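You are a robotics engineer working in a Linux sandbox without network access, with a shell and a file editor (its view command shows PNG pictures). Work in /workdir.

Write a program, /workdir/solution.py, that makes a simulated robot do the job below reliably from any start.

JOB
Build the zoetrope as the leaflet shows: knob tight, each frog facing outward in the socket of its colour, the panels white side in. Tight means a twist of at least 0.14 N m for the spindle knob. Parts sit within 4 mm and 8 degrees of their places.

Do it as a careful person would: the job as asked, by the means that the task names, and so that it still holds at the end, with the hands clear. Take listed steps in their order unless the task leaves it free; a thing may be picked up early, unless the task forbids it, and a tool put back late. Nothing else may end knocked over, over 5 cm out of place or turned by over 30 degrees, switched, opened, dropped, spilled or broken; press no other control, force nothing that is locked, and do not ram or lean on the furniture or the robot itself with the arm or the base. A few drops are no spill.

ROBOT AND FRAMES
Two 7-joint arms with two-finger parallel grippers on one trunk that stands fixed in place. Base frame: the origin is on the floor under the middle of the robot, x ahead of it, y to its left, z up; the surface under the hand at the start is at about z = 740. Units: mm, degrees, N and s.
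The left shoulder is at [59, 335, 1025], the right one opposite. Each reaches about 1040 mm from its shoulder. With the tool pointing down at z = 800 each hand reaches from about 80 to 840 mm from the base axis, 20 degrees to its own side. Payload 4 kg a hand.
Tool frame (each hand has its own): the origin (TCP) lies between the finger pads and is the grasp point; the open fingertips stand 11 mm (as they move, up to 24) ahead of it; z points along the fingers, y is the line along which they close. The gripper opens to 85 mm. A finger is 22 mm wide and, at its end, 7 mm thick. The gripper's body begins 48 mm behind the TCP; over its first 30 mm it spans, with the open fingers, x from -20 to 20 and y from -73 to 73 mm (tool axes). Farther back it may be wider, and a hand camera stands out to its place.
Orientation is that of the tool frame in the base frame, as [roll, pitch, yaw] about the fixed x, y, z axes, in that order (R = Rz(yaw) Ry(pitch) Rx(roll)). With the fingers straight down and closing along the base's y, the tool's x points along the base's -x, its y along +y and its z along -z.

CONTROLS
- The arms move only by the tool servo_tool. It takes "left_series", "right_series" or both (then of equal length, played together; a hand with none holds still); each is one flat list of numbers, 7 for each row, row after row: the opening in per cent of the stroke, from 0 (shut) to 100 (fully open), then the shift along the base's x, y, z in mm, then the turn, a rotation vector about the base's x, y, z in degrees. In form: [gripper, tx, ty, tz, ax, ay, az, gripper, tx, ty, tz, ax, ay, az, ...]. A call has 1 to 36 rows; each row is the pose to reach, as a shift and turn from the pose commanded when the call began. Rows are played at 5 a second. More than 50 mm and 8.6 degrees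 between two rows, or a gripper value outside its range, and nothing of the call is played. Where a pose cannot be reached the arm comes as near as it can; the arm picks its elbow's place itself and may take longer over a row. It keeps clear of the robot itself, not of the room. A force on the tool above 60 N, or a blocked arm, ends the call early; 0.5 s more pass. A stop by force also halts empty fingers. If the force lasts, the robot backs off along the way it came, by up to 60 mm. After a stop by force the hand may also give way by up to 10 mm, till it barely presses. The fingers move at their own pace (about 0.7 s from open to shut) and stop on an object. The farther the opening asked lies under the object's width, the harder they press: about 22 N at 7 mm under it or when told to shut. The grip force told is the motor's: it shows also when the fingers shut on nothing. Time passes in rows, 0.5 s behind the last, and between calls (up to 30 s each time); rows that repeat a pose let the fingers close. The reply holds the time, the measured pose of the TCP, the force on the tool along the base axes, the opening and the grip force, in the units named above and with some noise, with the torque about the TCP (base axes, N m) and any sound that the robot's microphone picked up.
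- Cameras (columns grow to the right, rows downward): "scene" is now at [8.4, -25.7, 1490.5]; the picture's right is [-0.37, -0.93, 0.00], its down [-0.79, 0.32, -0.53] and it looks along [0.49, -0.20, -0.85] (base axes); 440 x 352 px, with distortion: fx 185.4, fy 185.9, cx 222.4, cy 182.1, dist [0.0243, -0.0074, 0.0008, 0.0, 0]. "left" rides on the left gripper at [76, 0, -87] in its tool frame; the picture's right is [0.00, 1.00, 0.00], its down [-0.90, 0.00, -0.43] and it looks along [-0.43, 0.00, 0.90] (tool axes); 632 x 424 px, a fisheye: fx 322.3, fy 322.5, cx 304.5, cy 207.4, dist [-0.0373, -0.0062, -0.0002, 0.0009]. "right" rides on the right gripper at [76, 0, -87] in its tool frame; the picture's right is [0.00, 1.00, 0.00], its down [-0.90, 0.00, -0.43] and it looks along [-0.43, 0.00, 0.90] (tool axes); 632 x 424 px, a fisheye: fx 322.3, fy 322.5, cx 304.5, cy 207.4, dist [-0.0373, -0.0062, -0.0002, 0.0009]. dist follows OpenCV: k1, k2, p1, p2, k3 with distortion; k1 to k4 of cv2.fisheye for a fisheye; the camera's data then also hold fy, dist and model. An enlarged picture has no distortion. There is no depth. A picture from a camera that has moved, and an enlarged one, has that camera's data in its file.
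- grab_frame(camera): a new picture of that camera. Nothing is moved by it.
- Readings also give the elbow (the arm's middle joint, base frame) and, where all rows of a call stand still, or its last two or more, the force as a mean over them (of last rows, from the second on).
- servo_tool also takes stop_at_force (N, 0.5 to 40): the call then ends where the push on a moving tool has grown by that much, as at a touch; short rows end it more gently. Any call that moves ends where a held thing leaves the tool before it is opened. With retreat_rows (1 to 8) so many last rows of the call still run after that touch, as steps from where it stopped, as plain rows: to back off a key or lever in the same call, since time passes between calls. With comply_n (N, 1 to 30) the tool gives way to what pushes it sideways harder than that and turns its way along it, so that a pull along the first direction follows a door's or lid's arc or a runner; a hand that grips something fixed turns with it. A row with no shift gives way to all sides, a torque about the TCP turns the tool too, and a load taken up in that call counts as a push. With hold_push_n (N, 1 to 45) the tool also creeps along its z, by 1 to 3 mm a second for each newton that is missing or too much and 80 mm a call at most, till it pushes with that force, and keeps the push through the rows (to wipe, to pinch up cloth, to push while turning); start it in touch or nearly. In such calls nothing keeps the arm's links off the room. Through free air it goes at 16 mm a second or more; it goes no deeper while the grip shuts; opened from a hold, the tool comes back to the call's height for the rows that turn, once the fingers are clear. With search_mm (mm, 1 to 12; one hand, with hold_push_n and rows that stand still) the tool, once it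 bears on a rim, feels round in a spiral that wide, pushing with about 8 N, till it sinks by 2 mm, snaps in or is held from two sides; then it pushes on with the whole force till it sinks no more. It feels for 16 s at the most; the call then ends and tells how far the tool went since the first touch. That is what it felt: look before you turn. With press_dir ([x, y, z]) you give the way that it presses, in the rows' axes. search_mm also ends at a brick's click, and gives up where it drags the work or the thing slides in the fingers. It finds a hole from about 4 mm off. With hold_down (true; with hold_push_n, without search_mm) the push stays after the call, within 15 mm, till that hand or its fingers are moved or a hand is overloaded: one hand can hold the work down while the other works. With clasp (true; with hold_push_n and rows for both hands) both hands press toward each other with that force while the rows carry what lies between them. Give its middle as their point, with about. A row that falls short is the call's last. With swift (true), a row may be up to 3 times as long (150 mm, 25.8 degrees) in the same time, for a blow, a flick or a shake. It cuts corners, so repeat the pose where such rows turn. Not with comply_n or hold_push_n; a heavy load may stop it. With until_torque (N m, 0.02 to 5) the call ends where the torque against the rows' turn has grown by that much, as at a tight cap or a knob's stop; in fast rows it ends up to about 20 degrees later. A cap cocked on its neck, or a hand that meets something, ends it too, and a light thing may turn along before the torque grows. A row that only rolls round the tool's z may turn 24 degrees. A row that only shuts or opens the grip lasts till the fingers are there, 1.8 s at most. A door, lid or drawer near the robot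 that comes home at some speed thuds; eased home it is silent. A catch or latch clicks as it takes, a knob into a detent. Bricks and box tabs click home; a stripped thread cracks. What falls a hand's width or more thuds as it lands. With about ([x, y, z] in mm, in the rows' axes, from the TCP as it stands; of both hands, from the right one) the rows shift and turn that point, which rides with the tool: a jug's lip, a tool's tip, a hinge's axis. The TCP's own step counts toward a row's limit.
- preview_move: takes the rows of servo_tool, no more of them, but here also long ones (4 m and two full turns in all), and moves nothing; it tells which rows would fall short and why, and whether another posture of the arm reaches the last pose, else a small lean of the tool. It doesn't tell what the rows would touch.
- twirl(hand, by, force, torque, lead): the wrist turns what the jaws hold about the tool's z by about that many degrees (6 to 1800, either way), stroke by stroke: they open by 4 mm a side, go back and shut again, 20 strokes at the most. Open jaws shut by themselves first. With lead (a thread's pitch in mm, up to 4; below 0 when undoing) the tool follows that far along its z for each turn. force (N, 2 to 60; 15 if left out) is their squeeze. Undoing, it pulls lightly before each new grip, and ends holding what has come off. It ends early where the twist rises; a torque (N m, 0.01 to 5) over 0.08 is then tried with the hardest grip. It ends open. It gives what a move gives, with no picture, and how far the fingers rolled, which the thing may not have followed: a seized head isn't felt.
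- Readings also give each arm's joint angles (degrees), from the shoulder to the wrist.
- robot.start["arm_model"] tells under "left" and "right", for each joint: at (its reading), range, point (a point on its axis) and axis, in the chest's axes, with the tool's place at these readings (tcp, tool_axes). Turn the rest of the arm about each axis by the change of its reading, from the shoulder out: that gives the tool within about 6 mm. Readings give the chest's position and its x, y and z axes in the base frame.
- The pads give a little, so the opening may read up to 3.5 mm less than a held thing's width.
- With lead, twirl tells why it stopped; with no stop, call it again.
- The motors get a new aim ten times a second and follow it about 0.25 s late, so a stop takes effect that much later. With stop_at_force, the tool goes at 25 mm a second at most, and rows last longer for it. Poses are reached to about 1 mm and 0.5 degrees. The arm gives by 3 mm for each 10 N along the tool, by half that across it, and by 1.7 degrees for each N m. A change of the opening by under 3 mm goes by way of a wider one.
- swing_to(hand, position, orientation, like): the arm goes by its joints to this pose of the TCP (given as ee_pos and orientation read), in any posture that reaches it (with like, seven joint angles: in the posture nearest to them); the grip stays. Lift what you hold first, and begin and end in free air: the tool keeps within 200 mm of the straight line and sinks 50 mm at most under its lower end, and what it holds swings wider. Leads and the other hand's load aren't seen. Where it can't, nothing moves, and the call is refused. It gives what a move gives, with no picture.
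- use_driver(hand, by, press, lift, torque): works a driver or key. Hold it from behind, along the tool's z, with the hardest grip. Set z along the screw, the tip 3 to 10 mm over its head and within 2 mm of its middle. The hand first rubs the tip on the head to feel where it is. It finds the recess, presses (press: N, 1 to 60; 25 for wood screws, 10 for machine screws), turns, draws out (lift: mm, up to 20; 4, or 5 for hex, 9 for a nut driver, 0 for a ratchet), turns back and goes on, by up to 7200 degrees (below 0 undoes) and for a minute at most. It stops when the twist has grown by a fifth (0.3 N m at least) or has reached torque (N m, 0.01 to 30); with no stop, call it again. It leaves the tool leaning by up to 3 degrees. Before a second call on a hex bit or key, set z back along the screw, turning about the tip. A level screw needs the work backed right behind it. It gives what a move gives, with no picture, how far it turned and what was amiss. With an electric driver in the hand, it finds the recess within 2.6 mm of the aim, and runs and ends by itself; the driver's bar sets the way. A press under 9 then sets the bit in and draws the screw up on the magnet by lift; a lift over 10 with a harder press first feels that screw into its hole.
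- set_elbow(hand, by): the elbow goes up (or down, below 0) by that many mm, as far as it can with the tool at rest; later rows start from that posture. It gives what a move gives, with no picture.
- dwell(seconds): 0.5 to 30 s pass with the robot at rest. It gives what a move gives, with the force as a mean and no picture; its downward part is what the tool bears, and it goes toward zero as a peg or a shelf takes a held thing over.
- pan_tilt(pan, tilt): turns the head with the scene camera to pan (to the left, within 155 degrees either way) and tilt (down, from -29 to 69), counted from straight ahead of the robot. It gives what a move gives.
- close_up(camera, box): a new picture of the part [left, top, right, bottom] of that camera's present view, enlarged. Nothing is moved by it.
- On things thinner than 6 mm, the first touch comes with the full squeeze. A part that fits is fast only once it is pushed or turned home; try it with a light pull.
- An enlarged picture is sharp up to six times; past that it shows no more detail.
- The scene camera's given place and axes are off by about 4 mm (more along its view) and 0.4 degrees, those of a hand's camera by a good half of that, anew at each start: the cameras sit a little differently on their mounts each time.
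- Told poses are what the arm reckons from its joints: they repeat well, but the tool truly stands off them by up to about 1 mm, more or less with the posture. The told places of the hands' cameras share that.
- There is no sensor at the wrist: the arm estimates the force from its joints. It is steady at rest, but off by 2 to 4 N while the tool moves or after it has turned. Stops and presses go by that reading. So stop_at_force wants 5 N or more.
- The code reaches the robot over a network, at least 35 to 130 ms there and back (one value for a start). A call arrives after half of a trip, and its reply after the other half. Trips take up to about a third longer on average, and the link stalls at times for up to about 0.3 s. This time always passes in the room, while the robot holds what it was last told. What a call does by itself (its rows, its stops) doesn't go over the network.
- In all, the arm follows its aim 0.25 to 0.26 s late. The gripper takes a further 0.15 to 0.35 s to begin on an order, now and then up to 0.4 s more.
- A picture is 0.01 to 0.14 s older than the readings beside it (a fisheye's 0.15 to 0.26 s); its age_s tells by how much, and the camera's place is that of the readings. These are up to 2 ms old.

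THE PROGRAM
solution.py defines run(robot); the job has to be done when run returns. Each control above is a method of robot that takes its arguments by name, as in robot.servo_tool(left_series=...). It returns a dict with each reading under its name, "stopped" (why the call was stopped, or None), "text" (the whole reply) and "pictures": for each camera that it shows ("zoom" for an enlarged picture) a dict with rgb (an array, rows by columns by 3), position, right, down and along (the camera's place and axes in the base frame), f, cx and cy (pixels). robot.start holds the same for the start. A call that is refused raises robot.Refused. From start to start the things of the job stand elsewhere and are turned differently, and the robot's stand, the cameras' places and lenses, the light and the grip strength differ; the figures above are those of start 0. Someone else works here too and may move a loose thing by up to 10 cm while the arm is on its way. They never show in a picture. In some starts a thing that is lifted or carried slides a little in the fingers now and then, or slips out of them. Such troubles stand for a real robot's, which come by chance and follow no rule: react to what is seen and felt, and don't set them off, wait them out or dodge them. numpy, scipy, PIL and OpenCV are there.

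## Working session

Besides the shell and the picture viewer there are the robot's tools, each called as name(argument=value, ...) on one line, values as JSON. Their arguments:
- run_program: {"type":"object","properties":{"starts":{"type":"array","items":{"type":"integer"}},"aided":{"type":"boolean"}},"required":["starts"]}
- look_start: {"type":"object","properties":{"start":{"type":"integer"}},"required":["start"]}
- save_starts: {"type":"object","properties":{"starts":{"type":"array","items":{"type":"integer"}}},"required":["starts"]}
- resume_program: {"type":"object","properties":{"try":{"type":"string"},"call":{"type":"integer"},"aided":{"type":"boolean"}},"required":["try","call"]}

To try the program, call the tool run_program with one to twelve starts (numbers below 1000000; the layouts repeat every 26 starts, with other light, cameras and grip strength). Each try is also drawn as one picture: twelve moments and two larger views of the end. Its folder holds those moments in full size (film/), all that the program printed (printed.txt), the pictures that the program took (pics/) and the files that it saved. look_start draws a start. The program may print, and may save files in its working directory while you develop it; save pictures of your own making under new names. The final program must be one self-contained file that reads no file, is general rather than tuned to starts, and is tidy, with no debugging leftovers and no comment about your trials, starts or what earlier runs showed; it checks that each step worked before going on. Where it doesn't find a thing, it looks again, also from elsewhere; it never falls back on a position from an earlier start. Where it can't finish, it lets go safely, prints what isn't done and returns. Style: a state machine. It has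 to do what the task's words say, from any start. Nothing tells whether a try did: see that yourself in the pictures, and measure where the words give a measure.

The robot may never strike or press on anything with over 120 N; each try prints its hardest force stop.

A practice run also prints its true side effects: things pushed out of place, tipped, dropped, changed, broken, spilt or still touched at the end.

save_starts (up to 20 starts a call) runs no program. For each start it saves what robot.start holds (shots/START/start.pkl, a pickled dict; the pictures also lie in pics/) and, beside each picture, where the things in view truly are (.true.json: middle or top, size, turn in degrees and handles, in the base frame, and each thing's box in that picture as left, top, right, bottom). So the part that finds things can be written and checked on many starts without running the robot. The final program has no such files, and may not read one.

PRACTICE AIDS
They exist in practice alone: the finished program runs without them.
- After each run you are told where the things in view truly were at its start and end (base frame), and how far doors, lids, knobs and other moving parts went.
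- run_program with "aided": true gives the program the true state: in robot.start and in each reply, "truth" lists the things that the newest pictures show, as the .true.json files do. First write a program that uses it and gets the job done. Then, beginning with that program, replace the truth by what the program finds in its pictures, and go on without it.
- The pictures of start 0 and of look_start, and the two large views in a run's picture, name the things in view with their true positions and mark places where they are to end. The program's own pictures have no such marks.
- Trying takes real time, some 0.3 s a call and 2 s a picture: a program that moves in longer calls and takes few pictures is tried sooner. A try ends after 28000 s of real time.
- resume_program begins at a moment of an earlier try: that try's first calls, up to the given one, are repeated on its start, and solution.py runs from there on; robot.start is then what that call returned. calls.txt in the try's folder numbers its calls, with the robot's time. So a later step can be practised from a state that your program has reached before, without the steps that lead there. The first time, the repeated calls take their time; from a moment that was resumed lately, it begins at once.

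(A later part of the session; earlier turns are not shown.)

```bash
cd /workdir; cat src/60_machine*
```

```text
# --------------------------------------------------------------------------
# The state machine
# --------------------------------------------------------------------------

TIGHT = 0.14        # N m that the knob must take.
PATIENCE = 12       # Setbacks after which a part is given up.
SLACK = 4.0         # A part that bears on something within so much of its seat's bottom is taken to be in.
MISREADINGS = (ValueError, IndexError, ArithmeticError, cv2.error)


class State(Enum):
    PREPARE = auto()
    SURVEY = auto()
    CHOOSE = auto()
    SEARCH = auto()
    LOCATE = auto()
    PLAN = auto()
    SPIN = auto()
    PICK = auto()
    SET_ASIDE = auto()
    OFFER = auto()
    TAKE_OVER = auto()
    CARRY = auto()
    INSERT = auto()
    TIGHTEN = auto()
    RELEASE = auto()
    INSPECT = auto()
    RECOVER = auto()
    FINISH = auto()
    DONE = auto()


AFTER_PICK = {Way.DIRECT: State.CARRY, Way.HANDED: State.OFFER, Way.ASIDE: State.SET_ASIDE}


class Builder:
    """Each state is the method of its name; it returns the next state, or raises a Setback."""

    def __init__(self, robot):
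        self.rig, self.scene = Rig(robot), Scene()
        self.planner = Planner(self.rig, self.scene)
        self.arms = list(self.rig.arms.values())
        self.arm = self.rig.arms["right"]
        self.part = None            # The part that is worked on,
        self.aside = False          # whether it is only to be moved out of the way,
        self.plans = []             # the ways to do so, the chosen one first,
        self.held = None            # and its pose in the tool frame while self.arm holds it.
        self.surveyed, self.inspected = False, True
        self.setbacks = 0

    def run(self):
        state = State.PREPARE
        while state is not State.DONE:
            state = self.step(state)
        missing = [part.name for part in self.scene.parts if not part.fitted]
        print(f"Not done: {', '.join(missing)}." if missing else "The zoetrope is built.")

    def step(self, state):
        try:
            return getattr(self, state.name.lower())()
        except (Setback, self.rig.robot.Refused) + MISREADINGS as trouble:
            print(f"{state.name.lower()}: {trouble}")
            return {State.RECOVER: State.CHOOSE, State.FINISH: State.DONE}.get(state, State.RECOVER)

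    # Moves and looks that several states share.

    def load(self, arm):
        """The part that an arm holds and its pose in the tool frame, if any."""
        return (self.part, self.held) if self.held and arm is self.arm else ()

    def go(self, arm, courses, again=True):
        """Takes an arm to the start of the first course of poses that it can follow; returns that course's number."""
        for number, course in enumerate(courses):
            rows = self.planner.route(arm, course[0], *self.load(arm))
            if rows and arm.can_follow(rows, course[1:]):
                arm.follow(rows)
                return number
        if arm.parked or not courses or not again:
            raise NoWay(f"the {arm.side} arm finds no way")
        self.park(arm)
        return self.go(arm, courses, again=False)

    def park(self, arm):
        if not arm.parked:
            arm.follow(self.planner.route(arm, arm.park, *self.load(arm)) or arm.way_home())
        if arm.drift > 45:
            arm.swing(arm.park)

    def use(self, arm):
        """Makes room for an arm."""
        self.park(self.rig.other(arm))
        if arm.drift > 90:
            self.park(arm)

    def overview(self):
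        """The table from the head camera, drawn as if seen from above at a pixel per mm."""
        for arm in self.arms:
            self.park(arm)
        tiles = [self.rig.head.zoom(block((x - 185, x + 185), (y - 185, y + 185), [TABLE]))
                 for x in (320, 680) for y in (-670, -320, 30, 380)]
        x, y, z = tiles[0].pose.p
        return redrawn(tiles, -EY, -UP, z - TABLE, (620 - y, 950 - x), (1470, 820))

    def look_twice(self, arm, thing, point, distance, radii):
        """Two pictures of a point from a hand camera, showing so much around it."""
        self.use(arm)
        pairs = self.planner.viewpoints(arm, thing, point, distance)
        second = pairs[self.go(arm, pairs)][1]
        views = [arm.camera.zoom(ball(point, radii[0]))]
        arm.move(second)
        return views + [arm.camera.zoom(ball(point, radii[1]))]

    def nearest_arm(self, point):
        return min(self.arms, key=lambda arm: abs(norm((point - arm.shoulder)[:2]) - 430) + 80 * arm.parked)

    def look_at_platter(self, arm):
        platter = self.scene.platter
        view = arm.camera.zoom(platter.pose(platter.clouds[0]))
        load = self.part.clouds if self.load(arm) else []
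        self.scene.measure_platter([view], [(arm.pose @ self.held)(cloud) for cloud in load])

    def look_at_part(self, arm, expected, how):
        """Measures the part near an expected pose; tells whether it is there."""
        part = self.part
        view = arm.camera.zoom(ball(expected(part.middle), part.size + 8))
        axes = fingers_down(arm.pose.yaw) if arm.pose.tilt > STEEP else arm.pose.R
        pose, merit = self.scene.remeasure([view], part, expected, axes, how)
        part.pose = pose if merit > 0.75 * part.sure else expected
        return merit > 0.75 * part.sure

    def look_at_load(self):
        """Measures how the part sits in the hand; tells whether it was made out."""
        arm, part = self.arm, self.part
        if not self.holding():
            raise Setback(f"the {part.name} is no longer in the hand")
        seen = self.look_at_part(arm, arm.pose @ self.held, BY_THE_HIPS if isinstance(part, Frog) else IN_HAND)
        self.held = arm.pose.inv() @ part.pose
        return seen

    def holding(self):
        return self.held is not None and self.arm.width > self.arm.opening + 1.5

    def take(self, arm, grasp, how):
        """From the standoff: looks at the part once more, closes in and grips. Returns its pose in the tool frame."""
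        part, place = self.part, self.part.place
        if not self.look_at_part(arm, part.pose, how) or norm(part.place - place) > 6:
            raise Setback(f"the {part.name} is not where it was")
        tool = part.pose @ grasp.tool
        part.fumbles += (grasp,)
        arm.move(backed(tool, 0.7 * STANDOFF), 8)
        if arm.feel(backed(tool, 5), 8, 4.0):
            raise Setback(f"the fingers met something on the way to the {part.name}")
        if arm.feel(backed(tool, -grasp.probe), 8):
            arm.move(backed(arm.pose, max(1.5, tip_ahead(grasp.width) - tip_ahead(grasp.opening) - 0.7)))
        arm.grip(max(0.0, grasp.width - grasp.leeway - 3.5))
        if abs(arm.width - grasp.width) > grasp.leeway:
            raise Setback(f"the fingers shut to {arm.width:.0f} mm, which is not the {part.name}")
        part.fumbles, off = (), arm.pose.inv() @ tool
        return Pose(turn(turn_vector(off.R) * EY), off.p * (1, 0, 1)) @ grasp.tool.inv()

    def let_go(self, arm, distance=STANDOFF):
        if arm.opening < arm.width - 1:
            arm.grip(arm.width + PLAY)
        arm.move(backed(arm.pose, distance), 10)

    def over_seat(self, height):
        """The tool pose that holds the part so high above the point where it enters its seat."""
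        seat = self.planner.seat_for(self.arm, self.part, self.plans[0].station, self.held.inv())
        return seat.shifted(UP * (self.part.travel + height)) @ self.held.inv()

    # The states.

    def prepare(self):
        """Parks the arms, and corrects each hand camera by how it sees its own fingers."""
        for arm in self.arms:
            if arm.width < STROKE - 1:
                arm.grip(STROKE)
            fits = [mount_error(arm.camera.frame(), arm.pose, arm.width)]
            if not arm.parked:
                arm.follow(arm.way_home())
            self.park(arm)
            fits.append(mount_error(arm.camera.frame(), arm.pose, arm.width))
            good = [np.r_[fit.pose.p, turn_vector(fit.pose.R)] for fit in fits if fit.merit > 0.8]
            if not good:
                arm.move(Pose(arm.pose.R, (420, 250 * arm.sign, 1090)))
                raise Setback(f"the {arm.side} camera does not show the fingers clearly")
            arm.camera.error = Pose().nudged(np.mean(good, 0))
            arm.camera.balance(arm.camera.frame(), arm.pose(pad_points(arm.width)))
        self.rig.call("pan_tilt", pan=-12, tilt=57)
        self.rig.head.frame()
        return State.SURVEY

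    def survey(self):
        """Finds everything with the head camera, then measures the foot and the rack from close by."""
        scene, head = self.scene, self.rig.head
        front = head.zoom(ball((700, -130, 900), 370))
        scene.spot_fixture(front, scene.leaflet, (480, 900), (-450, 200), np.arange(-20, 21, 2.5))
        head.balance(front, scene.leaflet.pose(Leaflet.CLOUD), Leaflet.PAPER)
        top = self.overview()
        scene.spot_fixture(top, scene.foot, (230, 750), (-450, 200), [0])
        scene.spot_fixture(top, scene.rack, (300, 700), (40, 480), np.arange(-10, 11, 2))
        scene.fill_rack()
        rough = scene.foot.pose
        self.measure_foot(self.rig.arms["right"])
        shift = (scene.foot.pose.p - rough.p) * (1, 1, 0)
        head.error = head.error.shifted(shift @ head.lens.told.R)
        for seen in (top, scene.leaflet, scene.rack):
            seen.pose = seen.pose.shifted(shift)
        scene.platter.pose, _ = scene.spot(top, scene.platter)
        if not scene.platter.pose:
            raise Setback("the platter was not found")
        scene.spot_board(top)
        scene.refresh(top)
        views = self.look_twice(self.rig.arms["left"], scene.rack, scene.rack.pose((30, 0, 110)), 230, (190, 190))
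        scene.rack.pose, _ = fit_pose(views, scene.rack.edges, scene.rack.pose, (8, 5, 3, 1.5), LEVEL)
        scene.fill_rack()
        for view in views:
            scene.refresh(view)
        self.surveyed = True
        return State.CHOOSE

    def measure_foot(self, arm):
        """Measures the foot from close by; returns a view of all that the platter will cover."""
        foot = self.scene.foot
        views = self.look_twice(arm, foot, foot.pose(UP * Foot.COLLAR), 250, (175, 100))
        x, y, _ = foot.pose.p
        rough, _ = find_fixture(views[0], foot, (x - 120, x + 120), (y - 120, y + 120), [0])
        pose, merit = fit_pose(views, foot.edges, rough, (3, 1.5, 0.8), (0, 0, 0.3, 30, 30, 30))
        if merit < 0.35:
            raise Setback("the foot was not found")
        foot.pose = pose
        return views[0]

    def choose(self):
        """Picks the next part, in the leaflet's order."""
        scene, planner = self.scene, self.planner
        if not self.surveyed or self.setbacks > 8 * PATIENCE:
            return State.PREPARE if self.setbacks < 3 else State.FINISH
        if self.held:
            return State.RECOVER
        waiting = []
        for stage in scene.stages:
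            waiting = [part for part in stage if not part.fitted and part.setbacks < PATIENCE]
            if waiting or (len(stage) == 1 and not stage[0].fitted):
                break
        self.part = None
        if not self.inspected and waiting in ([], scene.panels):
            return State.INSPECT
        if not waiting:
            return State.FINISH
        blocking = self.blocking()
        self.aside, waiting = bool(blocking), blocking or waiting
        seen = [part for part in waiting if part.pose]
        if not seen:
            self.part = waiting[0]
            return State.SEARCH
        best = {part: (planner.plans(part, self.aside) or [Plan(90, self.nearest_arm(part.place), None)])[0]
                for part in seen}
        self.part = min(seen, key=lambda part: self.turn_of(part, best[part]))
        self.arm = best[self.part].arm
        return State.LOCATE

    def blocking(self):
        return [part for part in self.planner.blocking() if part.setbacks < PATIENCE]

    def turn_of(self, part, plan):
        """Sorts parts: first those that others would wall in, then those that are low, easy and far from the edge."""
        urgency = 150 * self.scene.near_platter(part) + 60 * (isinstance(part, Panel) and not part.stands)
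        rank = plan.cost + part.middle[2] + 15 * (part.setbacks // 3) - urgency
        return round(rank / 2), -self.scene.from_edge(part.place)

    def search(self):
        """Looks for a lost part with the head camera, then with the hands from all over the table."""
        scene, part = self.scene, self.part
        top = self.overview()
        scene.refresh(top, part)
        fit = scene.spot(top, part)
        stops = [scene.foot.pose(UP * 110), *scene.rack.pose(block((-60, 160), (-230, -20, -600), [110]))]
        for point in stops:
            if fit.merit < 0.7:
                with contextlib.suppress(Setback):
                    views = self.look_twice(self.nearest_arm(point), None, point, 200, (160, 160))
                    fits = [scene.stray_panel(views, part)] if isinstance(part, Panel) else []
                    fit = best_fit([fit] + fits + [scene.spot(view, part) for view in views])
        if fit.merit < part.sure / 3:
            part.setbacks += 2
            raise Setback(f"the {part.name} is nowhere to be seen")
        part.pose, part.merit = fit
        return State.CHOOSE

    def locate(self):
        """Measures the part from two sides with the hand that is to take it; it may turn out to be home."""
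        scene, part = self.scene, self.part
        if part is scene.platter and not self.aside:
            scene.refresh(self.measure_foot(self.arm))
            if self.blocking():
                return State.CHOOSE
        views = self.look_twice(self.arm, part, part.place, 200 + part.size / 2, (part.size / 2 + 115, part.size + 15))
        scene.refresh(views[0], part)
        if scene.near_platter(part):
            self.look_at_platter(self.arm)
            nearest = min(scene.stations(part), key=lambda station: norm(scene.seat(part, station).p - part.place))
            if part is not scene.knob and scene.check_seat(views, part, nearest):
                return State.CHOOSE
        fit = scene.measure(views, part)
        if fit.merit < part.sure or norm(fit.pose(part.middle) - part.place) > 25:
            part.misses += (part.place,)
            pose, part.merit = best_fit([scene.weighed(part, fit), scene.spot(views[0], part)])
            part.pose = pose if part.merit > part.sure / 2 else None
            raise Setback(f"the {part.name} is not where it was")
        (part.pose, part.merit), part.misses = fit, ()
        if part is scene.platter and scene.is_home(part, None):
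            part.fitted = True
            return State.CHOOSE
        return State.PLAN

    def plan(self):
        """Decides how to take the part."""
        self.plans = self.planner.plans(self.part, self.aside)
        if not self.plans:
            self.part.barred = ()
            raise Setback(f"there is no way to take the {self.part.name}")
        return State.SPIN if self.plans[0].spin else State.PICK

    def spin(self):
        """Turns the platter by its hub, so that the seat comes into reach."""
        platter, angle = self.scene.platter, self.plans[0].spin
        free = [self.rig.other(self.arm)] if self.held else [self.arm, self.rig.other(self.arm)]
        arm = next((arm for arm in free if self.planner.hub_turns(arm, angle)), free[0])
        tools, half = self.planner.hub_turns(arm, angle), Pose(turn(-UP * angle / 2))
        self.use(arm)
        arm.opening = Platter.HUB_GRASP.opening
        tool = tools[self.go(arm, [[backed(tool, 80), tool, tool @ half, tool @ half @ half] for tool in tools])]
        on_hub = platter.pose.inv() @ tool
        self.look_at_platter(arm)
        tool = platter.pose @ on_hub
        arm.move(backed(tool, 60), 10)
        if arm.feel(tool, 8, 4.0):
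            raise Setback("the fingers met something on the way to the hub")
        arm.grip(Platter.HUB_GRASP.width - 4)
        arm.follow(arm.leg(tool, tool @ half) + arm.leg(tool @ half, tool @ half @ half))
        self.let_go(arm, 80)
        self.scene.place_platter(platter.pose @ Pose(turn(UP * angle)))
        self.look_at_platter(arm)
        self.part.setbacks += 0.5
        return State.CARRY if self.held else State.PLAN

    def pick(self):
        """Takes the part from where it stands or lies."""
        part, plans = self.part, [plan for plan in self.plans if not plan.spin]
        self.arm = arm = plans[0].arm
        own = one_per_grasp([plan for plan in plans if plan.arm is arm], 8)
        self.use(arm)
        tools = [part.pose @ plan.grasp.tool for plan in own]
        try:
            self.plans = [own[self.go(arm, [[backed(tool, STANDOFF), tool] for tool in tools])]]
        except NoWay:
            part.barred += (arm,)
            return State.PLAN
        arm.grip(self.plans[0].grasp.opening)
        self.held, part.barred = self.take(arm, self.plans[0].grasp, AT_REST), ()
        if part is self.scene.knob and self.scene.platter.fitted and self.scene.on_spindle(part):
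            return State.TIGHTEN
        if arm.feel(arm.pose.shifted(UP * 20), 20, 4.0):
            self.held = None if self.holding() else self.held
            raise Setback(f"the {part.name} does not come free")
        return AFTER_PICK[self.plans[0].way]

    def set_aside(self):
        """Puts the part down where it is not in the way and can be taken anew."""
        arm, part = self.arm, self.part
        self.use(arm)
        part.pose = arm.pose @ self.held
        spots = self.planner.free_spots(arm, part, self.held)
        tools = [spot @ self.held.inv() for spot in spots]
        spot = spots[self.go(arm, [[tool.shifted(UP * 40), tool] for tool in tools])]
        if spot.tilt < 10:
            self.look_at_load()
        tool = spot @ self.held.inv()
        arm.move(tool.shifted(UP * 30), 8)
        arm.feel(tool.shifted(-UP * 6), 6, 1.5)
        part.pose, self.held = arm.pose @ self.held, None
        part.setbacks += 0.5
        arm.grip(arm.width + PLAY * (2 if isinstance(part, Frog) else 1))
        self.let_go(arm)
        return State.CHOOSE

    def offer(self):
        """Holds the part out to the other hand, which looks how it is held."""
        giver, part = self.arm, self.part
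        taker = self.rig.other(giver)
        self.use(giver)
        meetings = self.planner.meetings(giver, part, self.held)
        _, grasp = meetings[self.go(giver, [[pose @ self.held.inv()] for pose, _ in meetings])]
        part.pose = giver.pose @ self.held
        taker.opening, views = grasp.opening, []
        for lookout in lookouts(part, part.pose @ grasp.tool):
            if not self.holding():
                raise Setback(f"the {part.name} is no longer in the hand")
            self.go(taker, [[lookout]])
            views.append(taker.camera.zoom(ball(part.place, part.size + 15)))
        expected, (pose, merit) = part.pose, self.scene.measure_offered(views, part, giver.pose)
        if merit > 0.75 * part.sure:
            part.pose, self.held = pose, giver.pose.inv() @ pose
        if merit < 0.75 * part.sure or isinstance(part, Panel) and (merit < 0.55 or band_contrast(views, pose) < 1.4):
            raise Setback(f"the {part.name} was not made out in the hand")
        if any(np.less(grasp.tool.gap(self.held.inv()), (8, 12)).all() for grasp in part.grasps()):
            self.plans = [self.plans[0]._replace(way=Way.DIRECT)]
            return State.CARRY
        if angle_between(expected.R[:, 2], pose.R[:, 2]) > 45:
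            part.setbacks += 0.5
            return State.OFFER if part.setbacks < PATIENCE else State.SET_ASIDE
        return State.TAKE_OVER

    def take_over(self):
        """The other hand takes the part that is held out to it."""
        giver, part = self.arm, self.part
        taker = self.rig.other(giver)
        options = [(plan, part.pose @ plan.grasp.tool) for plan in self.planner.takeovers(giver, part, self.held)]
        options = [(plan, tool) for plan, tool in options
                   if taker.room(tool) > 0 and angle_between(tool.R[:, 2], taker.pose.R[:, 2]) < 70]
        plan, _ = options[self.go(taker, [[backed(tool, STANDOFF), tool] for _, tool in options])]
        taker.grip(plan.grasp.opening)
        self.held = self.take(taker, plan.grasp, MEASURED)
        self.arm, self.plans = taker, [plan]
        self.let_go(giver, 2 * STANDOFF)
        return AFTER_PICK[plan.way]

    def carry(self):
        """Brings the part over its seat, and measures both on the way down."""
        arm, part, scene = self.arm, self.part, self.scene
        self.use(arm)
        if part is scene.platter:
            view = self.rig.head.zoom(ball(scene.foot.pose.p, 220))
            if scene.foot_has_moved(view):
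                raise Setback("the foot is not where it was")
            scene.refresh(view)
            if any(other is not part for other in self.blocking()):
                raise Setback("the platter's place is not clear")
        picks = [Plan(0, arm, self.plans[0].grasp._replace(tool=self.held.inv()))]
        plans = self.planner.ways_in(part, picks, 2.0)
        if not plans:
            raise Setback(f"the {arm.side} arm cannot bring the {part.name} to its seat")
        self.plans = plans
        if plans[0].spin:
            return State.SPIN
        seat = scene.seat(part, plans[0].station)
        beside = part.sidestep * seat.R[:, 0]
        above = self.over_seat(CRUISE - seat.p[2] - part.travel).shifted(beside)
        try:
            self.go(arm, [[above, self.over_seat(-part.travel)]])
        except NoWay:
            self.plans = self.planner.after_spin(part, picks, -0.5) or plans
            if not self.plans[0].spin:
                raise
            return State.SPIN
        for height in (14, 6):
            if scene.platter.fitted:
                self.look_at_platter(arm)
            self.look_at_load()
            if part is scene.knob and self.held.tilt < 174:
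                return State.SET_ASIDE
            arm.move(self.over_seat(height).shifted(beside * (height > 10)), 10)
        return State.INSERT

    def insert(self):
        """Lowers the part into its seat. If it catches, it is lifted and tried a little to each side."""
        arm, part = self.arm, self.part
        shift, slack = np.zeros(3), SLACK + part.travel * (part is self.scene.knob)
        for bearing in (0, 180, 90, 270, 0):
            height = self.lower(shift, slack)
            if height < slack:
                return State.TIGHTEN if part is self.scene.knob else State.RELEASE
            arm.feel(arm.pose.shifted(UP * max(3.0, part.travel + 5 - height)), 20)
            shift, slack = level(arm.pose.yaw + bearing) * (1.0 if height < part.travel - 1 else 2.4), slack + 0.6
        raise Setback(f"the {part.name} ended {height:.0f} mm above its seat")

    def lower(self, shift, slack):
        """Lowers the part, in short steps at first, until it bears on something; returns its height over its seat."""
        arm, part = self.arm, self.part
        seat, bottom = self.scene.seat(part, self.plans[0].station), self.over_seat(-part.travel - 13).shifted(shift)
        for height in (3.5, 1.0):
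            arm.feel(self.over_seat(height).shifted(shift), 7)
        heights = [np.inf]
        while len(heights) < 2 or slack < heights[-1] < heights[-2] - 1:
            if not arm.feel(bottom, 7, max(1.0, part.travel / 25)):
                raise Setback(f"the {part.name} found nothing to bear on")
            heights.append((arm.pose @ self.held).p[2] - seat.p[2])
        if heights[-1] > slack or isinstance(part, Frog):
            if not self.look_at_load():
                raise Setback(f"the {part.name} has turned in the fingers")
        part.pose = arm.pose @ self.held
        return part.pose.p[2] - seat.p[2]

    def tighten(self):
        """Screws the knob down until it stops, and measures the twist that it takes."""
        arm, knob = self.arm, self.part
        self.held = None
        for count in range(8):
            reply = self.rig.call("twirl", hand=arm.side, by=720, lead=Knob.LEAD, torque=1.4 * TIGHT)
            arm.opening, seat = arm.width, self.scene.seat(knob, None)
            if arm.width < Knob.TWIST_GRASP.width + 3:
                arm.grip(Knob.TWIST_GRASP.opening)
            arm.move(Pose(fingers_down(arm.pose.yaw), seat(Knob.TWIST_GRASP.tool.p)))
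            rest = knob.pose.p[2] - seat.p[2] - Knob.LEAD * reply["fingers rolled"] / 360
            if not self.look_at_part(arm, seat.shifted(UP * max(0.0, rest)), SEATED):
                raise Setback("the knob is no longer on the spindle")
            if (reply["stopped"] or count > 2) and self.scene.is_home(knob, None) and self.twist(arm) > 1.2 * TIGHT:
                return State.RELEASE
        raise Setback("the knob does not get tight")

    def twist(self, arm):
        """Turns the knob against its stop with the hardest grip; returns the highest torque that it took."""
        opening, loaded = arm.opening, []
        idle = arm.steady_torque(6)
        arm.grip(0)
        while len(loaded) < 16 and max(loaded, default=idle) - idle < 2 * TIGHT:
            arm.play([arm.pose @ Pose(turn(UP * 3.0))] * 2)
            loaded.append(arm.steady_torque(2))
        arm.grip(opening)
        return max(loaded) - (idle + arm.steady_torque(6)) / 2

    def release(self):
        """Lets go, draws back and looks whether the part stayed home."""
        arm, part, scene = self.arm, self.part, self.scene
        self.held, self.inspected = None, False
        self.let_go(arm, STANDOFF + 30 * (part is scene.platter))
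        if isinstance(part, Panel):
            with contextlib.suppress(Setback):
                arm.move(arm.pose.shifted(50 * part.pose.R[:, 0]), 15)
        if part is not scene.platter:
            self.look_at_platter(arm)
        if not scene.check_seat([arm.camera.zoom(ball(part.place, part.size + 8))], part, self.plans[0].station):
            raise Setback(f"the {part.name} is not seen in its seat")
        scene.place_platter(Pose.upright(scene.platter.pose.p, scene.platter.pose.yaw))
        return State.CHOOSE

    def inspect(self):
        """Looks over all that is built in; a part that is not seen in its seat gets a closer look."""
        scene, self.inspected = self.scene, True
        self.arm = self.nearest_arm(scene.platter.place)
        views = self.look_twice(self.arm, scene.platter, scene.platter.pose(UP * 70), 240, (125, 125))
        scene.measure_platter(views, [])
        for part in scene.frogs + scene.panels:
            if part.fitted and not scene.check_seat(views, part, part.station):
                part.setbacks += 1
        return State.CHOOSE

    def recover(self):
        """Gets the hands clear after a setback. A part that is still held is tried again, then put down."""
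        arm, part = self.arm, self.part
        self.setbacks += 1
        if part:
            part.setbacks += 1
        if self.held and not self.holding():
            part.pose, part.merit, self.held = None, 0.0, None
        for free in self.arms:
            if not free.parked and not self.load(free):
                self.let_go(free, STANDOFF * (free.pose.p[2] < CRUISE + 180))
        if not self.held:
            return State.SEARCH if part and not part.pose and part.setbacks < PATIENCE else State.CHOOSE
        if part.setbacks > PATIENCE + 2:
            return State.FINISH
        arm.move(raised(arm.pose, laden(arm.width, part, self.held), CRUISE), 10)
        if part is self.scene.platter or part.setbacks >= PATIENCE or int(part.setbacks) % 4 == 3:
            return State.SET_ASIDE
        return AFTER_PICK[self.plans[0].way]

    def finish(self):
        """Lowers and lets go of whatever is still held, and takes both hands away."""
        if self.holding():
            while not self.arm.feel(self.arm.pose.shifted(-UP * 60), 7, 4.0) and self.arm.pose.p[2] > TABLE + 30:
                pass
            self.held = None
            self.let_go(self.arm)
        for arm in self.arms:
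            self.park(arm)
        return State.DONE


def run(robot):
    Builder(robot).run()
```

```bash
cd /workdir; mkdir -p backup/src_025b; cp src/* backup/src_025b/; cat src/40_vision.py src/45_scene.py
```

```text
# --------------------------------------------------------------------------
# Finding things in pictures
# --------------------------------------------------------------------------

NOTHING = Fit(None, 0.0)


def best_fit(fits):
    return max(fits, key=lambda fit: fit.merit, default=NOTHING)


def distinct(poses, count, distance, angle):
    """The first so many poses that differ from each other by this distance or this angle."""
    chosen = []
    for pose in poses:
        if all(np.greater(pose.gap(other), (distance, angle)).any() for other in chosen):
            chosen.append(pose)
        if len(chosen) == count:
            break
    return chosen


def mount_error(view, tool, width):
    """The hand camera's offset from its told place, from how it sees the open fingers."""
    view.pose = view.told
    edges = np.concatenate([finger_edges(side, width) for side in (-1, 1)])
    tip, inner = tip_ahead(width), width / 2
    outline = np.array([(11, 6.5, -6), (11, 6.5, -10), (9.7, 4.5, -1.65), (9.7, 2, -1.65), (4, 0, 0), (-2, 0, 0),
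                        (-11, 0, -8), (-11, 0, -14), (-11, 0, -20)]) + (0, inner, tip)
    core = np.array([4.0, inner, tip - 18])
    shifts = block(*[np.arange(-7.5, 7.6, 0.75)] * 3)
    brightness = np.log(view.smooth.sum(2) + 30)
    contrast = 0
    for side in (-1, 1):
        at = view.project(tool(outline * (1, side, 1) + shifts[:, None]))
        inward = 2.5 * unit(view.project(tool(core * (1, side, 1) + shifts[:, None])) - at)
        step = view.sample(at - inward, brightness) - view.sample(at + inward, brightness)
        contrast = contrast + np.minimum(abs(step), 0.4).sum(1)
    starts = distinct((tool @ Pose(p=shift) for shift in shifts[np.argsort(-contrast)]), 12, 2.0, 1.0)
    prior = (0.01, 0.01, 0.01, 0.6, 0.6, 0.6)
    seen, share = best_fit(fit_pose([view], lambda *_: edges, start, (1.2, 0.8, 0.6), prior) for start in starts)
    return Fit(view.told.inv() @ tool @ seen.inv() @ view.told, share)


def find_fixture(view, thing, xs, ys, yaws):
    """Where on the table, within these ranges, a thing that stands flat is."""
    pose = hunt([view], thing.lines, block(np.arange(*xs, 5.0), np.arange(*ys, 5.0), [TABLE]), yaws)[0]
    return fit_pose([view], thing.edges, pose, (5, 3, 1.5), LEVEL if len(yaws) > 1 else ROUND)


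def wood_like(view, sample, others):
    """The mask of pixels whose tint is nearer to that at the sample points than to those at the others."""
    tint = cv2.GaussianBlur(view.tints, (0, 0), 2.0)
    known = [np.median(view.sample(view.project(points), tint), 0) for points in [sample, *others]] + [(0, 0)]
    return np.argmin([np.linalg.norm(tint - value, axis=2) for value in known], 0) == 0


SOCKET_TOPS = np.array([socket(rectangle(8.3, 8.3, 11, 2, 2)[:, 0]) for socket in Platter.SOCKETS])


def socket_merit(view, pose):
    """How much of the sockets' tops has the right colour, if the platter has this pose."""
    return np.mean([view.sample(at, coloured(view, colour)) * view.shows(at)
                    for colour, at in zip(COLOURS, view.project(pose(SOCKET_TOPS)))])


def find_platter(view, height, near=None):
    """The rough pose of a platter that stands level at this height, from the ring of coloured sockets."""
    masks = [coloured(view, colour) for colour in COLOURS]
    seeds = [] if near is None else [(np.r_[near[:2], height], np.zeros(3))]
    for mask, top in zip(masks, SOCKET_TOPS):
        seeds += [(blob.place, top.mean(0)) for blob in blobs(view, mask, height + top[0, 2], 60)[:8]]
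    if not seeds:
        return NOTHING
    places, anchors = np.array(seeds).transpose(1, 0, 2)
    blur = 1.5 * view.scale(places[0])
    masks = [cv2.GaussianBlur(mask.astype(np.float32), (0, 0), min(blur, 8.0)) for mask in masks]
    best = NOTHING
    for yaw in np.arange(0, 360, 1.5):
        spin = Pose.upright((0, 0, 0), yaw)
        centres = places - spin(anchors)
        merit = np.mean([view.sample(at, mask) * view.shows(at) for mask, at in zip(
            masks, view.project(centres[None, :, None] + spin(SOCKET_TOPS)[:, None]))], (0, 2))
        if merit.max() > best.merit:
            best = Fit(spin.shifted(centres[merit.argmax()]), merit.max())
    return best


def lean_platter(views, pose):
    """A rough pose of the platter, shifted and tilted until its sockets are at the patches of their colours."""
    middles = np.array([socket(UP * 7) for socket in Platter.SOCKETS])
    seen = []
    for view, (colour, middle) in itertools.product(views, zip(COLOURS, middles)):
        patches = [centroid(blob.mask) for blob in blobs(view, coloured(view, colour), pose(middle)[2], 250)]
        seen += [(view, middle, patch, view.scale(pose(middle))) for patch in patches
                 if norm(view.on_level(patch, pose(middle)[2]) - pose(middle)) < 30]

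    def residuals(step):
        return np.ravel([(view.project(pose.nudged(step)(middle)) - patch) / scale for view, middle, patch, scale in seen])

    if len(seen) < 6:
        return pose
    return pose.nudged(solve(residuals, solve(residuals, np.zeros(6), 6, 10.0, FREE), 8, 2.0, FREE))


class Sighting:
    """A frog in one view: what speaks, pixel by pixel, for its skin and for its eyes.

    lookalikes are convex bodies of the frog's colour, given in the base frame.
    """

    RADIUS, COARSE = 72.0, 0.6

    def __init__(self, view, frog, point, lookalikes):
        self.frog, self.lookalikes = frog, lookalikes
        self.scale = float(np.clip(view.scale(point), 1.5, 4.0))
        self.view = view = view.around(point, self.RADIUS, self.scale)
        shown = view.shows(view.grid, 0)
        self.telling = view.without(lookalikes).blind == 0
        own = cv2.morphologyEx(coloured(view, *frog.tints) * shown, cv2.MORPH_OPEN, disc(1.2 * self.scale))
        count, labels, _, centres = cv2.connectedComponentsWithStats(cv2.dilate(own, disc(4 * self.scale)))
        off = np.linalg.norm(centres - view.centre, axis=1) / self.scale
        skin = (own * np.where(self.telling, 1.0, 0.3)).astype(np.float32)
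        weights = np.bincount(labels.ravel(), skin.ravel(), count) * np.exp(-np.nan_to_num(off / 35) ** 2)
        self.mask = own * (labels == weights.argmax())
        self.skin = skin * self.mask
        self.area = (self.mask * self.telling).sum() / self.scale ** 2
        self.centre = centroid(self.skin)
        self.purity = (self.skin * coloured(view, frog.colour)).sum() / (self.skin.sum() + 1)

        pallor = view.smooth.min(2)
        pale = pallor > 1.25 * cv2.morphologyEx(pallor, cv2.MORPH_OPEN, disc(13 * self.scale)) + 12
        pale &= coloured(view, "plain") > 0
        filled = cv2.morphologyEx(self.mask, cv2.MORPH_CLOSE, disc(3 * self.scale))
        unknown = (pale | (filled > 0) | (coloured(view, *COLOURS) > 0) | (view.smooth.max(2) < 30))
        self.evidence = np.dstack([np.zeros(pale.shape), np.where(self.mask, self.skin, np.where(unknown, -0.2, -1.0)),
                                   np.where(pale, 1.5, np.where(self.mask, -1.0, -0.4))]).astype(np.float32)
        self.evidence[~shown] = 0

    def sketch_merits(self, turns, places):
        """How well the frog's balls cover the evidence at each of many poses."""
        body, shrink = self.frog.body, self.COARSE / self.scale
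        evidence = cv2.resize(self.evidence, None, fx=shrink, fy=shrink, interpolation=cv2.INTER_AREA)
        centres = body[:, :3] @ turns.transpose(0, 2, 1) + places[:, None]
        pixels = np.round(((self.view.project(centres) + 0.5) * shrink - 0.5) * 16).astype(int).tolist()
        radii = np.round((body[:, 3] * self.COARSE - 0.3) * 16).astype(int).tolist()
        orders = np.argsort(-(centres @ self.view.pose.R[:, 2] - 0.5 * body[:, 3]), 1).tolist()
        merits = []
        for at, order in zip(pixels, orders):
            sketch = np.zeros(evidence.shape[:2] + (1,), np.uint8)
            for k in order:
                cv2.circle(sketch, at[k], radii[k], 1 + (k >= len(body) - 2), -1, cv2.LINE_8, 4)
            merits.append(np.take_along_axis(evidence, sketch, 2).sum())
        return np.array(merits) / self.COARSE ** 2 / (self.area + 100)

    def merit(self, pose):
        """How well the frog at this pose covers the evidence; about 1 at best."""
        frog, view = self.frog, self.view
        image = np.zeros(self.mask.shape + (1,), np.uint8)
        for cloud in frog.skin:
            Outline(cloud, pose, view).fill(image)
        eyes = np.concatenate(frog.eyes)
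        for pixel in view.project(pose(eyes[~frog.behind_trunk(eyes, pose.inv()(view.pose.p))])):
            cv2.circle(image, np.round(pixel).astype(int).tolist(), round(0.6 * self.scale), 2, -1)
        to_explain = self.skin[self.telling | (image[..., 0] > 0)].sum() + (image == 2).sum()
        return np.take_along_axis(self.evidence, image, 2).sum() / (to_explain + 1.0) * min(1.0, 0.6 + self.purity)


def refine_frog(sightings, pose, reaches, prior, frame=None, strictness=0.0):
    """Fits a frog to the outline of its colour, then to the edges; strictness is the weight of these in the merit."""
    frog, lookalikes = sightings[0].frog, sightings[0].lookalikes
    masks, views = zip(*((seen.view.showing(seen.mask), seen.view) for seen in sightings))
    pose, _ = fit_pose(masks, functools.partial(frog.skin_edges, lookalikes=lookalikes), pose, reaches, prior, frame)
    pose, share = fit_pose(views, functools.partial(frog.edges, lookalikes=lookalikes), pose, (1.5, 0.8), prior, frame)
    return Fit(pose, np.mean([seen.merit(pose) for seen in sightings]) + strictness * (share - 0.85))


STANDING_TURNS = np.array([turn(UP * yaw) for yaw in range(0, 360, 10)])
FALLEN_TURNS = np.array([turn(unit(np.cross(UP, axis)) * angle_between(UP, axis)) @ turn(UP * roll)
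                         for axis in globe(130) if axis[2] < 0.85 for roll in range(0, 360, 30)])


def find_frog(sightings, ground=None):
    """The pose of a frog, however it stands or lies. With one sighting only, it is taken to rest on the ground."""
    if min(seen.area for seen in sightings) < 60:
        return NOTHING
    frog = sightings[0].frog
    weights = frog.body[:-2, 3] ** 2
    middle = weights @ frog.body[:-2, :3] / weights.sum()

    def best_of(turns, count, prior):
        if len(sightings) > 1:
            centres = meeting_point([seen.view for seen in sightings], [seen.centre for seen in sightings])
        else:
            heights = ((middle - frog.body[:, :3]) @ turns[:, 2].T + frog.body[:, 3:]).max(0)
            centres = sightings[0].view.on_level(sightings[0].centre, ground + heights)
        places = centres - turns @ middle
        merits = sum(seen.sketch_merits(turns, places) for seen in sightings)
        starts = distinct((Pose(turns[k], places[k]) for k in np.argsort(-merits)), count, np.inf, 38)
        return best_fit(refine_frog(sightings, pose, (6, 4, 2.5), prior) for pose in starts)

    standing = best_of(STANDING_TURNS, 3, STANDING if len(sightings) > 1 else LEVEL)
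    if standing.merit > 0.8:
        return standing
    prior = FREE if len(sightings) > 1 else STIFF
    fallen = best_of(FALLEN_TURNS, 6, prior)
    for angle in (22, 12):
        starts = [fallen.pose.swung(axis * angle, middle) for axis in (EX, -EX, EY, -EY, UP, -UP)]
        fallen = best_fit([fallen] + [refine_frog(sightings, pose, (4, 3, 2), prior) for pose in starts])
    return fallen if fallen.merit > standing.merit + 0.05 else standing


KNOB_TURNS = [turn(EX * 180)] + [turn(UP * yaw) @ turn(EX * tilt) for yaw in range(0, 360, 30) for tilt in (58, 75, 90)]


def knob_likeness(view, knob, pose):
    """Whether a knob at this pose would be of brass, with a dark bore and an even cap; 1 at best."""
    brass = view.sample(view.project(pose(knob.middle + 11 * globe(90))), coloured(view, "brass")).mean()
    above = unit(pose.inv()(view.pose.p))[2]
    inner, outer = (view.sample(view.project(pose(arc(radius, knob.HEIGHT * (above > 0), 24)[:, 0]))).sum(1)
                    for radius in (2.0, 5.8))
    bore = np.percentile(inner, 25) < 0.45 * np.median(outer)
    return min(1.0, 0.4 + 2 * brass) * (1.0 if abs(above) < 0.5 or bore == (above < 0) else 0.5)


def knob_views(views, point):
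    return [view.around(point, 45, float(np.clip(view.scale(point), 2.0, 4.0))) for view in views]


def find_knob(views, knob, point, ground=None):
    """The pose of the knob seen near a point. With one view only, it is taken to rest on the ground."""
    views, near = knob_views(views, point), np.arange(-24, 25, 1.5)

    def rough(axes):
        turned, centres = Pose(axes, -axes @ knob.middle), []
        for view in views:
            outline = placed(turned, knob.edges(turned.shifted(point), view))
            found = hunt([view], outline, point + block(near, near, [0]) @ view.pose.R.T, [0])
            centres.append(view.project(found[0].p))
        if ground is None:
            return turned.shifted(meeting_point(views, centres))
        return turned.shifted(views[0].on_level(centres[0], ground - knob.lowest(turned)))

    def refine(pose, prior, frame=None):
        pose, share = fit_pose(views, knob.edges, pose, (2, 1.5, 1), prior, frame, tolerance=0.5)
        return Fit(pose, share * np.mean([knob_likeness(view, knob, pose) for view in views]))

    standing = refine(rough(np.eye(3)), (0, 0, 0.1, 30, 30, 30) if ground is None else ROUND)
    if standing.merit > 0.8:
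        return standing
    fallen = best_fit(refine(rough(axes), (FREE if ground is None else STIFF)[:5] + (30,)) for axes in KNOB_TURNS)
    if ground is None:
        fallen = best_fit([fallen, refit(refine, fallen.pose, fallen.pose @ Pose.upright(knob.middle, 90), ASKEW)])
    return fallen if fallen.merit > standing.merit + 0.1 else standing


def face_brightness(views, pose, side, heights=range(40, 81, 10)):
    """How bright one side of a panel is at these heights, in the view that shows it best; None if none shows it."""
    view = max(views, key=lambda view: side * unit(pose.inv()(view.pose.p) - Panel.middle)[0])
    pixels = view.project(pose(block([2 * side], range(-30, 31, 6), heights)))
    pixels = pixels[view.shows(pixels)]
    if side * unit(pose.inv()(view.pose.p) - Panel.middle)[0] < 0.08 or not len(pixels):
        return None
    return float(np.median(view.sample(pixels).min(1)) / view.pale)


def white_side_first(views, pose):
    """The pose of a panel, turned so that its x looks out of the side that is white."""
    front, back = (face_brightness(views, pose, side) for side in (1, -1))
    if (Panel.DARK if front is None else front) >= (Panel.DARK if back is None else back):
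        return pose
    return pose @ Pose.upright((0, 0, 0), 180)


def band_contrast(views, pose):
    """How much brighter a panel's white side is at its top than at its foot; 1 if they do not both show."""
    foot, top = (face_brightness(views, pose, 1, np.add(middle, (-3, 0, 3))) for middle in (9, 91))
    return 1.0 if None in (foot, top) else (top + 0.05) / (foot + 0.05)

< truncated lines 280-416 >
        self.stages = [[self.platter], [self.knob], self.frogs, self.panels]
        self.parts = sum(self.stages, [])
        self.things = [self.foot, self.rack, self.leaflet, self.board] + self.parts

    def solids(self, *left_out):
        return np.concatenate([solid((100, 1500), (-1500, 1500), (TABLE - 100, TABLE))] + [
            moved(thing.pose, thing.solids) for thing in self.things if thing.pose and thing not in left_out])

    def ground(self, point, *left_out):
        """The height of the table, the board or the platter under a point."""
        heights = [TABLE]
        for thing, top in ((self.rack, BOARD), (self.board, BOARD), (self.platter, Platter.FLOOR)):
            if thing.pose and thing not in left_out:
                inside = distances(thing.solids[:1], thing.pose.inv()([point]) * (1, 1, 0) + UP)[0, 0] < 0
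                heights += [thing.pose.p[2] + top] * int(inside)
        return max(heights)

    def from_edge(self, point):
        """How far a point is inside the table's edges; the rack stands in its near left corner."""
        x, y, _ = point - self.rack.pose.p
        return min(x + 205, 490 - x, y + 995, 205 - y)

    def on_table(self, point):
        return self.from_edge(point) > -20

    def work_area(self):
        """Spots on the table from the rack to the platter's board."""
        spots = self.rack.pose(block(range(-120, 160, 20), range(-900, -60, 20), [0]))
        return spots[spots[:, 1] > self.board.pose.p[1] - 60]

    def small_loose_parts(self):
        return [part for part in self.frogs + [self.knob] if not part.fitted]

    # Seats.

    def stations(self, part):
        """The places on the platter at which a part may go."""
        if isinstance(part, Panel):
            return sorted(set(range(8)) - {panel.station for panel in self.panels if panel.fitted})
        return [part.station]

    def seat(self, part, station):
        """The pose of a part when it is home. The round parts keep their turn."""
        if part is self.platter:
            return Pose.upright(self.foot.pose(UP * Foot.COLLAR), part.pose.yaw)
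        if part is self.knob:
            return Pose.upright(self.platter.pose(UP * (Platter.HUB + 1)), part.pose.yaw)
        return self.platter.pose @ (Platter.SLOTS if isinstance(part, Panel) else Platter.SOCKETS)[station]

    def is_home(self, part, station):
        seat = self.seat(part, station)
        off = part.place - seat(part.middle)
        return norm(off * (1, 1, 0.85 if off[2] > 0 else 0.3)) < 3.3 and part.pose.gap(seat)[1] < 7

    def near_platter(self, part):
        return self.platter.fitted and norm((part.place - self.platter.place)[:2]) < Platter.RADIUS + 10

    def on_spindle(self, part):
        return norm((part.pose.p - self.foot.pose.p)[:2]) < 4 and part.stands

    def place_platter(self, pose):
        """Takes note of the platter's pose on the spindle, and so of the foot's and of all that is built in."""
        self.platter.pose = pose
        self.foot.pose = Pose(p=pose.p - UP * Foot.COLLAR)
        for part in self.parts[1:]:
            if part.fitted:
                part.pose = self.seat(part, part.station)

    # Seeing.

    @staticmethod
    def spot_fixture(view, thing, xs, ys, yaws):
        pose, merit = find_fixture(view, thing, xs, ys, yaws)
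        if merit < 0.25:
            raise Setback(f"the {thing.name} was not found")
        thing.pose = pose

    def fill_rack(self):
        for panel, slot in zip(self.panels, Rack.SLOTS):
            panel.pose = panel.rack_pose = self.rack.pose @ slot

    def spot_board(self, view):
        """The platter's board is of the same wood as the rack's."""
        wood = wood_like(view, self.rack.pose(block(range(-140, 141, 10), (-140, -205), [BOARD])),
                         [self.foot.pose(arc(130, 0, 60)[:, 0])])
        view = copy.copy(view)
        view.blind = 1 - cv2.dilate(cv2.morphologyEx(wood.astype(np.uint8), cv2.MORPH_OPEN, disc(15)), disc(15))
        x, y, _ = self.platter.pose.p
        self.board.pose, _ = find_fixture(view, self.board, (x - 160, x + 160), (y - 150, y + 150), range(-10, 11, 2))

    def lookalikes(self, part):
        """The convex bodies, in the base frame, that have the colour of a frog or of the knob."""
        known = [(self.platter, socket(Platter.SOCKET))
                 for socket, colour in zip(Platter.SOCKETS, COLOURS) if colour in part.tints]
        if "brass" in part.tints:
            known += [(self.foot, Foot.COLLAR_CLOUD)] * (not self.platter.fitted)
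            for other in (self.knob, self.frogs[COLOURS.index("yellow")]):
                if other is not part and other.merit > other.sure:
                    known += [(other, cloud) for cloud in other.clouds]
        return [thing.pose(cloud) for thing, cloud in known if thing.pose]

    def sightings(self, views, frog, point):
        return [Sighting(view, frog, point, self.lookalikes(frog)) for view in views]

    def unobstructed(self, views, part, pose):
        """The views, blind where a panel or a part that is built in stands before a part at this pose."""
        below_platter = pose(part.middle)[2] < TABLE + Foot.COLLAR
        others = [other for other in self.parts[0 if below_platter else 1:]
                  if other is not part and other.pose and (other.fitted or isinstance(other, Panel))]
        spots, clear = pose(part.body[::1 + len(part.body) // 20, :3]), []
        for view in views:
            sight = np.concatenate([spots + far * unit(view.pose.p - spots) for far in range(12, 200, 4)])
            clear.append(view.without([other.pose(cloud) for other in others for cloud in other.clouds
                                       if distances(moved(other.pose, other.solids[:2]), sight).min() < 3]))
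        return clear

    def patches(self, view, part):
        """Places in a view that have the colour of a frog or the knob and are nothing else that is known."""
        blind = view.without(self.lookalikes(part) + [self.leaflet.pose(Leaflet.CLOUD)]).blind
        return [blob.place for blob in blobs(view, coloured(view, *part.tints) * (1 - blind), TABLE + 28, 60, 4.0)
                if blob.area < 2500 and self.on_table(blob.place)]

    def stray_panel(self, views, panel):
        """Looks in two views for a panel that rests on something and is none of the other panels."""
        solids, others = self.solids(panel), [other for other in self.panels if other.pose and other is not panel]
        unexplained = [view.without([other.pose(other.clouds[0]) for other in others]) for view in views]

        def likeness(pose, error):
            rests = -5 - error < clearance(solids, panel.body, pose) < 6 + error
            return panel_likeness(unexplained, pose) if rests and self.on_table(pose(panel.middle)) else 0.0

        rough = [right_way_up(views, pose) for pose in panel_poses(views) if pose(panel.middle)[2] > TABLE - 20]
        rough = sorted((Fit(pose, likeness(pose, 16)) for pose in rough), key=lambda fit: -fit.merit)
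        starts = distinct(filter(None, [panel.pose] + [pose for pose, merit in rough if merit > 0.5]), 12, 4, 6)
        fits = [find_panel(self.unobstructed(views, panel, pose), panel, pose) for pose in starts]
        return best_fit(self.weighed(panel, Fit(pose, merit * likeness(pose, 4) ** 2)) for pose, merit in fits)

    def spot(self, view, part, within=np.inf):
        """Looks in one view for the platter, or for a frog or the knob within so much of where it was seen."""
        if part is self.platter:
            rough = find_platter(view, TABLE + BOARD)
            return rough if rough.merit > 0.35 else NOTHING
        if isinstance(part, Panel):
            return NOTHING
        places = [place for place in self.patches(view, part) if not part.pose or norm(place - part.place) < within]
        return best_fit(self.weighed(part, find_knob([view], part, place, self.ground(place)) if part is self.knob
                                     else find_frog(self.sightings([view], part, place), self.ground(place)))
                        for place in places[:4])

    @staticmethod
    def weighed(part, fit):
        """A fit with less merit for each time that the part was looked for there in vain."""
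        misses = sum(norm((fit.pose(part.middle) - place)[:2]) < 35 for place in part.misses if fit.pose)
        return fit._replace(merit=fit.merit - 0.1 * misses)

    def foot_has_moved(self, view):
        """Whether a view shows the foot at another place; takes note of it."""
        x, y, _ = self.foot.pose.p
        pose, merit = find_fixture(view, self.foot, (x - 120, x + 120), (y - 120, y + 120), [0])
        collar = view.project(pose(arc(15, Foot.COLLAR, 20)[:, 0]))
        brass = np.mean(view.sample(collar, coloured(view, *Knob.tints)) * view.shows(collar))
        has_moved = merit > 0.35 and brass > 0.6 and pose.gap(self.foot.pose)[0] > 8
        if has_moved:
            self.foot.pose = pose
        return has_moved

    def refresh(self, view, *left_out):
        """Takes note of the foot, the loose frogs and the knob, if a view shows them better or elsewhere."""
        if not self.platter.fitted:
            self.foot_has_moved(view)
        for part in self.small_loose_parts():
            known = part.pose and part.merit > part.sure
            pose, merit = NOTHING if part in left_out else self.spot(view, part, 140 if known else np.inf)
            needed = np.clip(part.merit if part.pose else 0.0, 0.65 * part.sure, part.sure)
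            if merit > needed and view.shows(view.project(pose(part.body[:, :3]))).all():
                if not known or merit > part.merit - 0.08 or norm(pose(part.middle) - part.place) > 30:
                    part.pose, part.merit = pose, merit

    def remeasure(self, views, part, pose, axes, how):
        """Measures a part that is near a pose; how tells in what ways it may be off, along and about these axes.

        If it does not fit well that way, it is taken to be askew, provided that this fits clearly better.
        """
        views, place = self.unobstructed(views, part, pose), pose(part.middle)
        if isinstance(part, Frog):
            refine = functools.partial(refine_frog, self.sightings(views, part, place), reaches=(5, 3, 2), strictness=0.35)
        elif isinstance(part, Panel):
            refine = functools.partial(refine_panel, views, part, reaches=(3, 1.5, 0.8))
        elif part is self.knob:
            refine = functools.partial(fit_pose, knob_views(views, place), part.edges, reaches=(4, 3, 2, 1, 0.8))
        else:
            refine = functools.partial(fit_pose, views, part.edges, reaches=(3, 1.5, 0.8))
        frame = Pose(axes, pose(part.handle))
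        fit = refit(refine, pose, frame, how)
        askew = refit(refine, pose, frame, ASKEW) if fit.merit < part.sure + 0.1 and how is not MEASURED else NOTHING
        return askew if askew.merit > max(fit.merit + 0.15, part.sure) else fit

    def measure_offered(self, views, part, tool):
        """The pose of a part in the fingers of this tool, from two views."""
        fit = self.remeasure(views, part, part.pose, views[0].pose.R, OFFERED)
        if isinstance(part, Frog) and fit.merit < 0.85:
            fit = best_fit([fit, find_frog(self.sightings(views, part, part.place))])
        if isinstance(part, Panel) and fit.merit < 0.7:
            fit = best_fit([fit, panel_in_fingers(views, part, part.pose, tool)])
        return Fit(right_way_up(views, fit.pose), fit.merit) if isinstance(part, Panel) else fit

    def measure(self, views, part):
        """The pose of a loose part from two views of the place where it was spotted."""
        clear = self.unobstructed(views, part, part.pose)
        if isinstance(part, Frog):
            fit = find_frog(self.sightings(clear, part, part.pose(part.middle * 0.8)))
        elif part is self.knob:
            fit = find_knob(clear, part, part.place)
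        elif part is self.platter:
            fit = best_fit(find_platter(views[0], TABLE + height) for height in range(0, 80, 11))
            if fit.pose:
                leaning = lean_platter(views, fit.pose)
                fit = best_fit(self.remeasure(views, part, start, np.eye(3), LOOSE)
                               for start in (Pose.upright(leaning.p, leaning.yaw), leaning))
        else:
            start = white_side_first(views, part.pose)
            fit = self.remeasure(views, part, start, np.eye(3), OFFERED) if part.stands else NOTHING
            if fit.merit < 0.7:
                fit = best_fit([fit, self.stray_panel(views, part)])
        return self.grounded(views, part, *fit) if fit.pose else fit

    def grounded(self, views, part, pose, merit):
        """Shifts a pose that is about on the ground along the line of sight onto it, and doubts one in mid-air."""
        sight = pose(part.middle) - np.mean([view.pose.p for view in views], 0)
        drop = self.ground(pose(part.middle), part) - part.lowest(pose)
        if -4.5 < drop < 6:
            return Fit(pose.shifted(sight * drop / sight[2]), merit)
        return Fit(pose, merit * (1.0 if clearance(self.solids(part), part.body, pose) < 12 else 0.75))

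    def check_seat(self, views, part, station):
        """Looks whether a part is home at a station, and takes note of it."""
        seat = self.seat(part, station)
        start = white_side_first(views, seat) if isinstance(part, Panel) else seat
        pose, merit = self.remeasure(views, part, start, fingers_down(seat.yaw), SEATED)
        part.station, part.fitted = station, False
        if merit > 0.75 * part.sure:
            part.pose = pose
            part.fitted = self.is_home(part, station)
        return part.fitted

    def measure_platter(self, views, screens):
        """Finds how the platter now stands on the spindle; screens are convex bodies in front of it."""
        platter = self.platter
        built = [part.pose(cloud) for part in self.parts[1:] if part.fitted for cloud in part.clouds]
        clear = [view.without(screens + built) for view in views]
        last = Pose.upright(platter.pose.p, platter.pose.yaw)
        refine = functools.partial(fit_pose, clear, platter.edges, reaches=(3, 1.5, 0.8))
        fit = refit(refine, last, Pose(p=last.p), ON_SPINDLE)
        if fit.merit < 0.75:
            near = block(range(-9, 10, 3), range(-9, 10, 3), [0])
            starts = [hunt(clear[:1], platter.lines[::2], near, np.arange(-22, 23, 1.5), last)[0],
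                      find_platter(views[0], last.p[2], last.p).pose]
            fit = best_fit([fit] + [refit(refine, start, start, ON_SPINDLE) for start in starts if start])
        if fit.merit < 0.8 * platter.sure:
            raise Setback("the platter was not seen on the spindle")
        self.place_platter(max((fit.pose @ station for station in STATIONS), key=lambda pose: (
            np.mean([socket_merit(view, pose) for view in views]) + 0.08 * (pose.gap(last)[1] < 22.5))))
```

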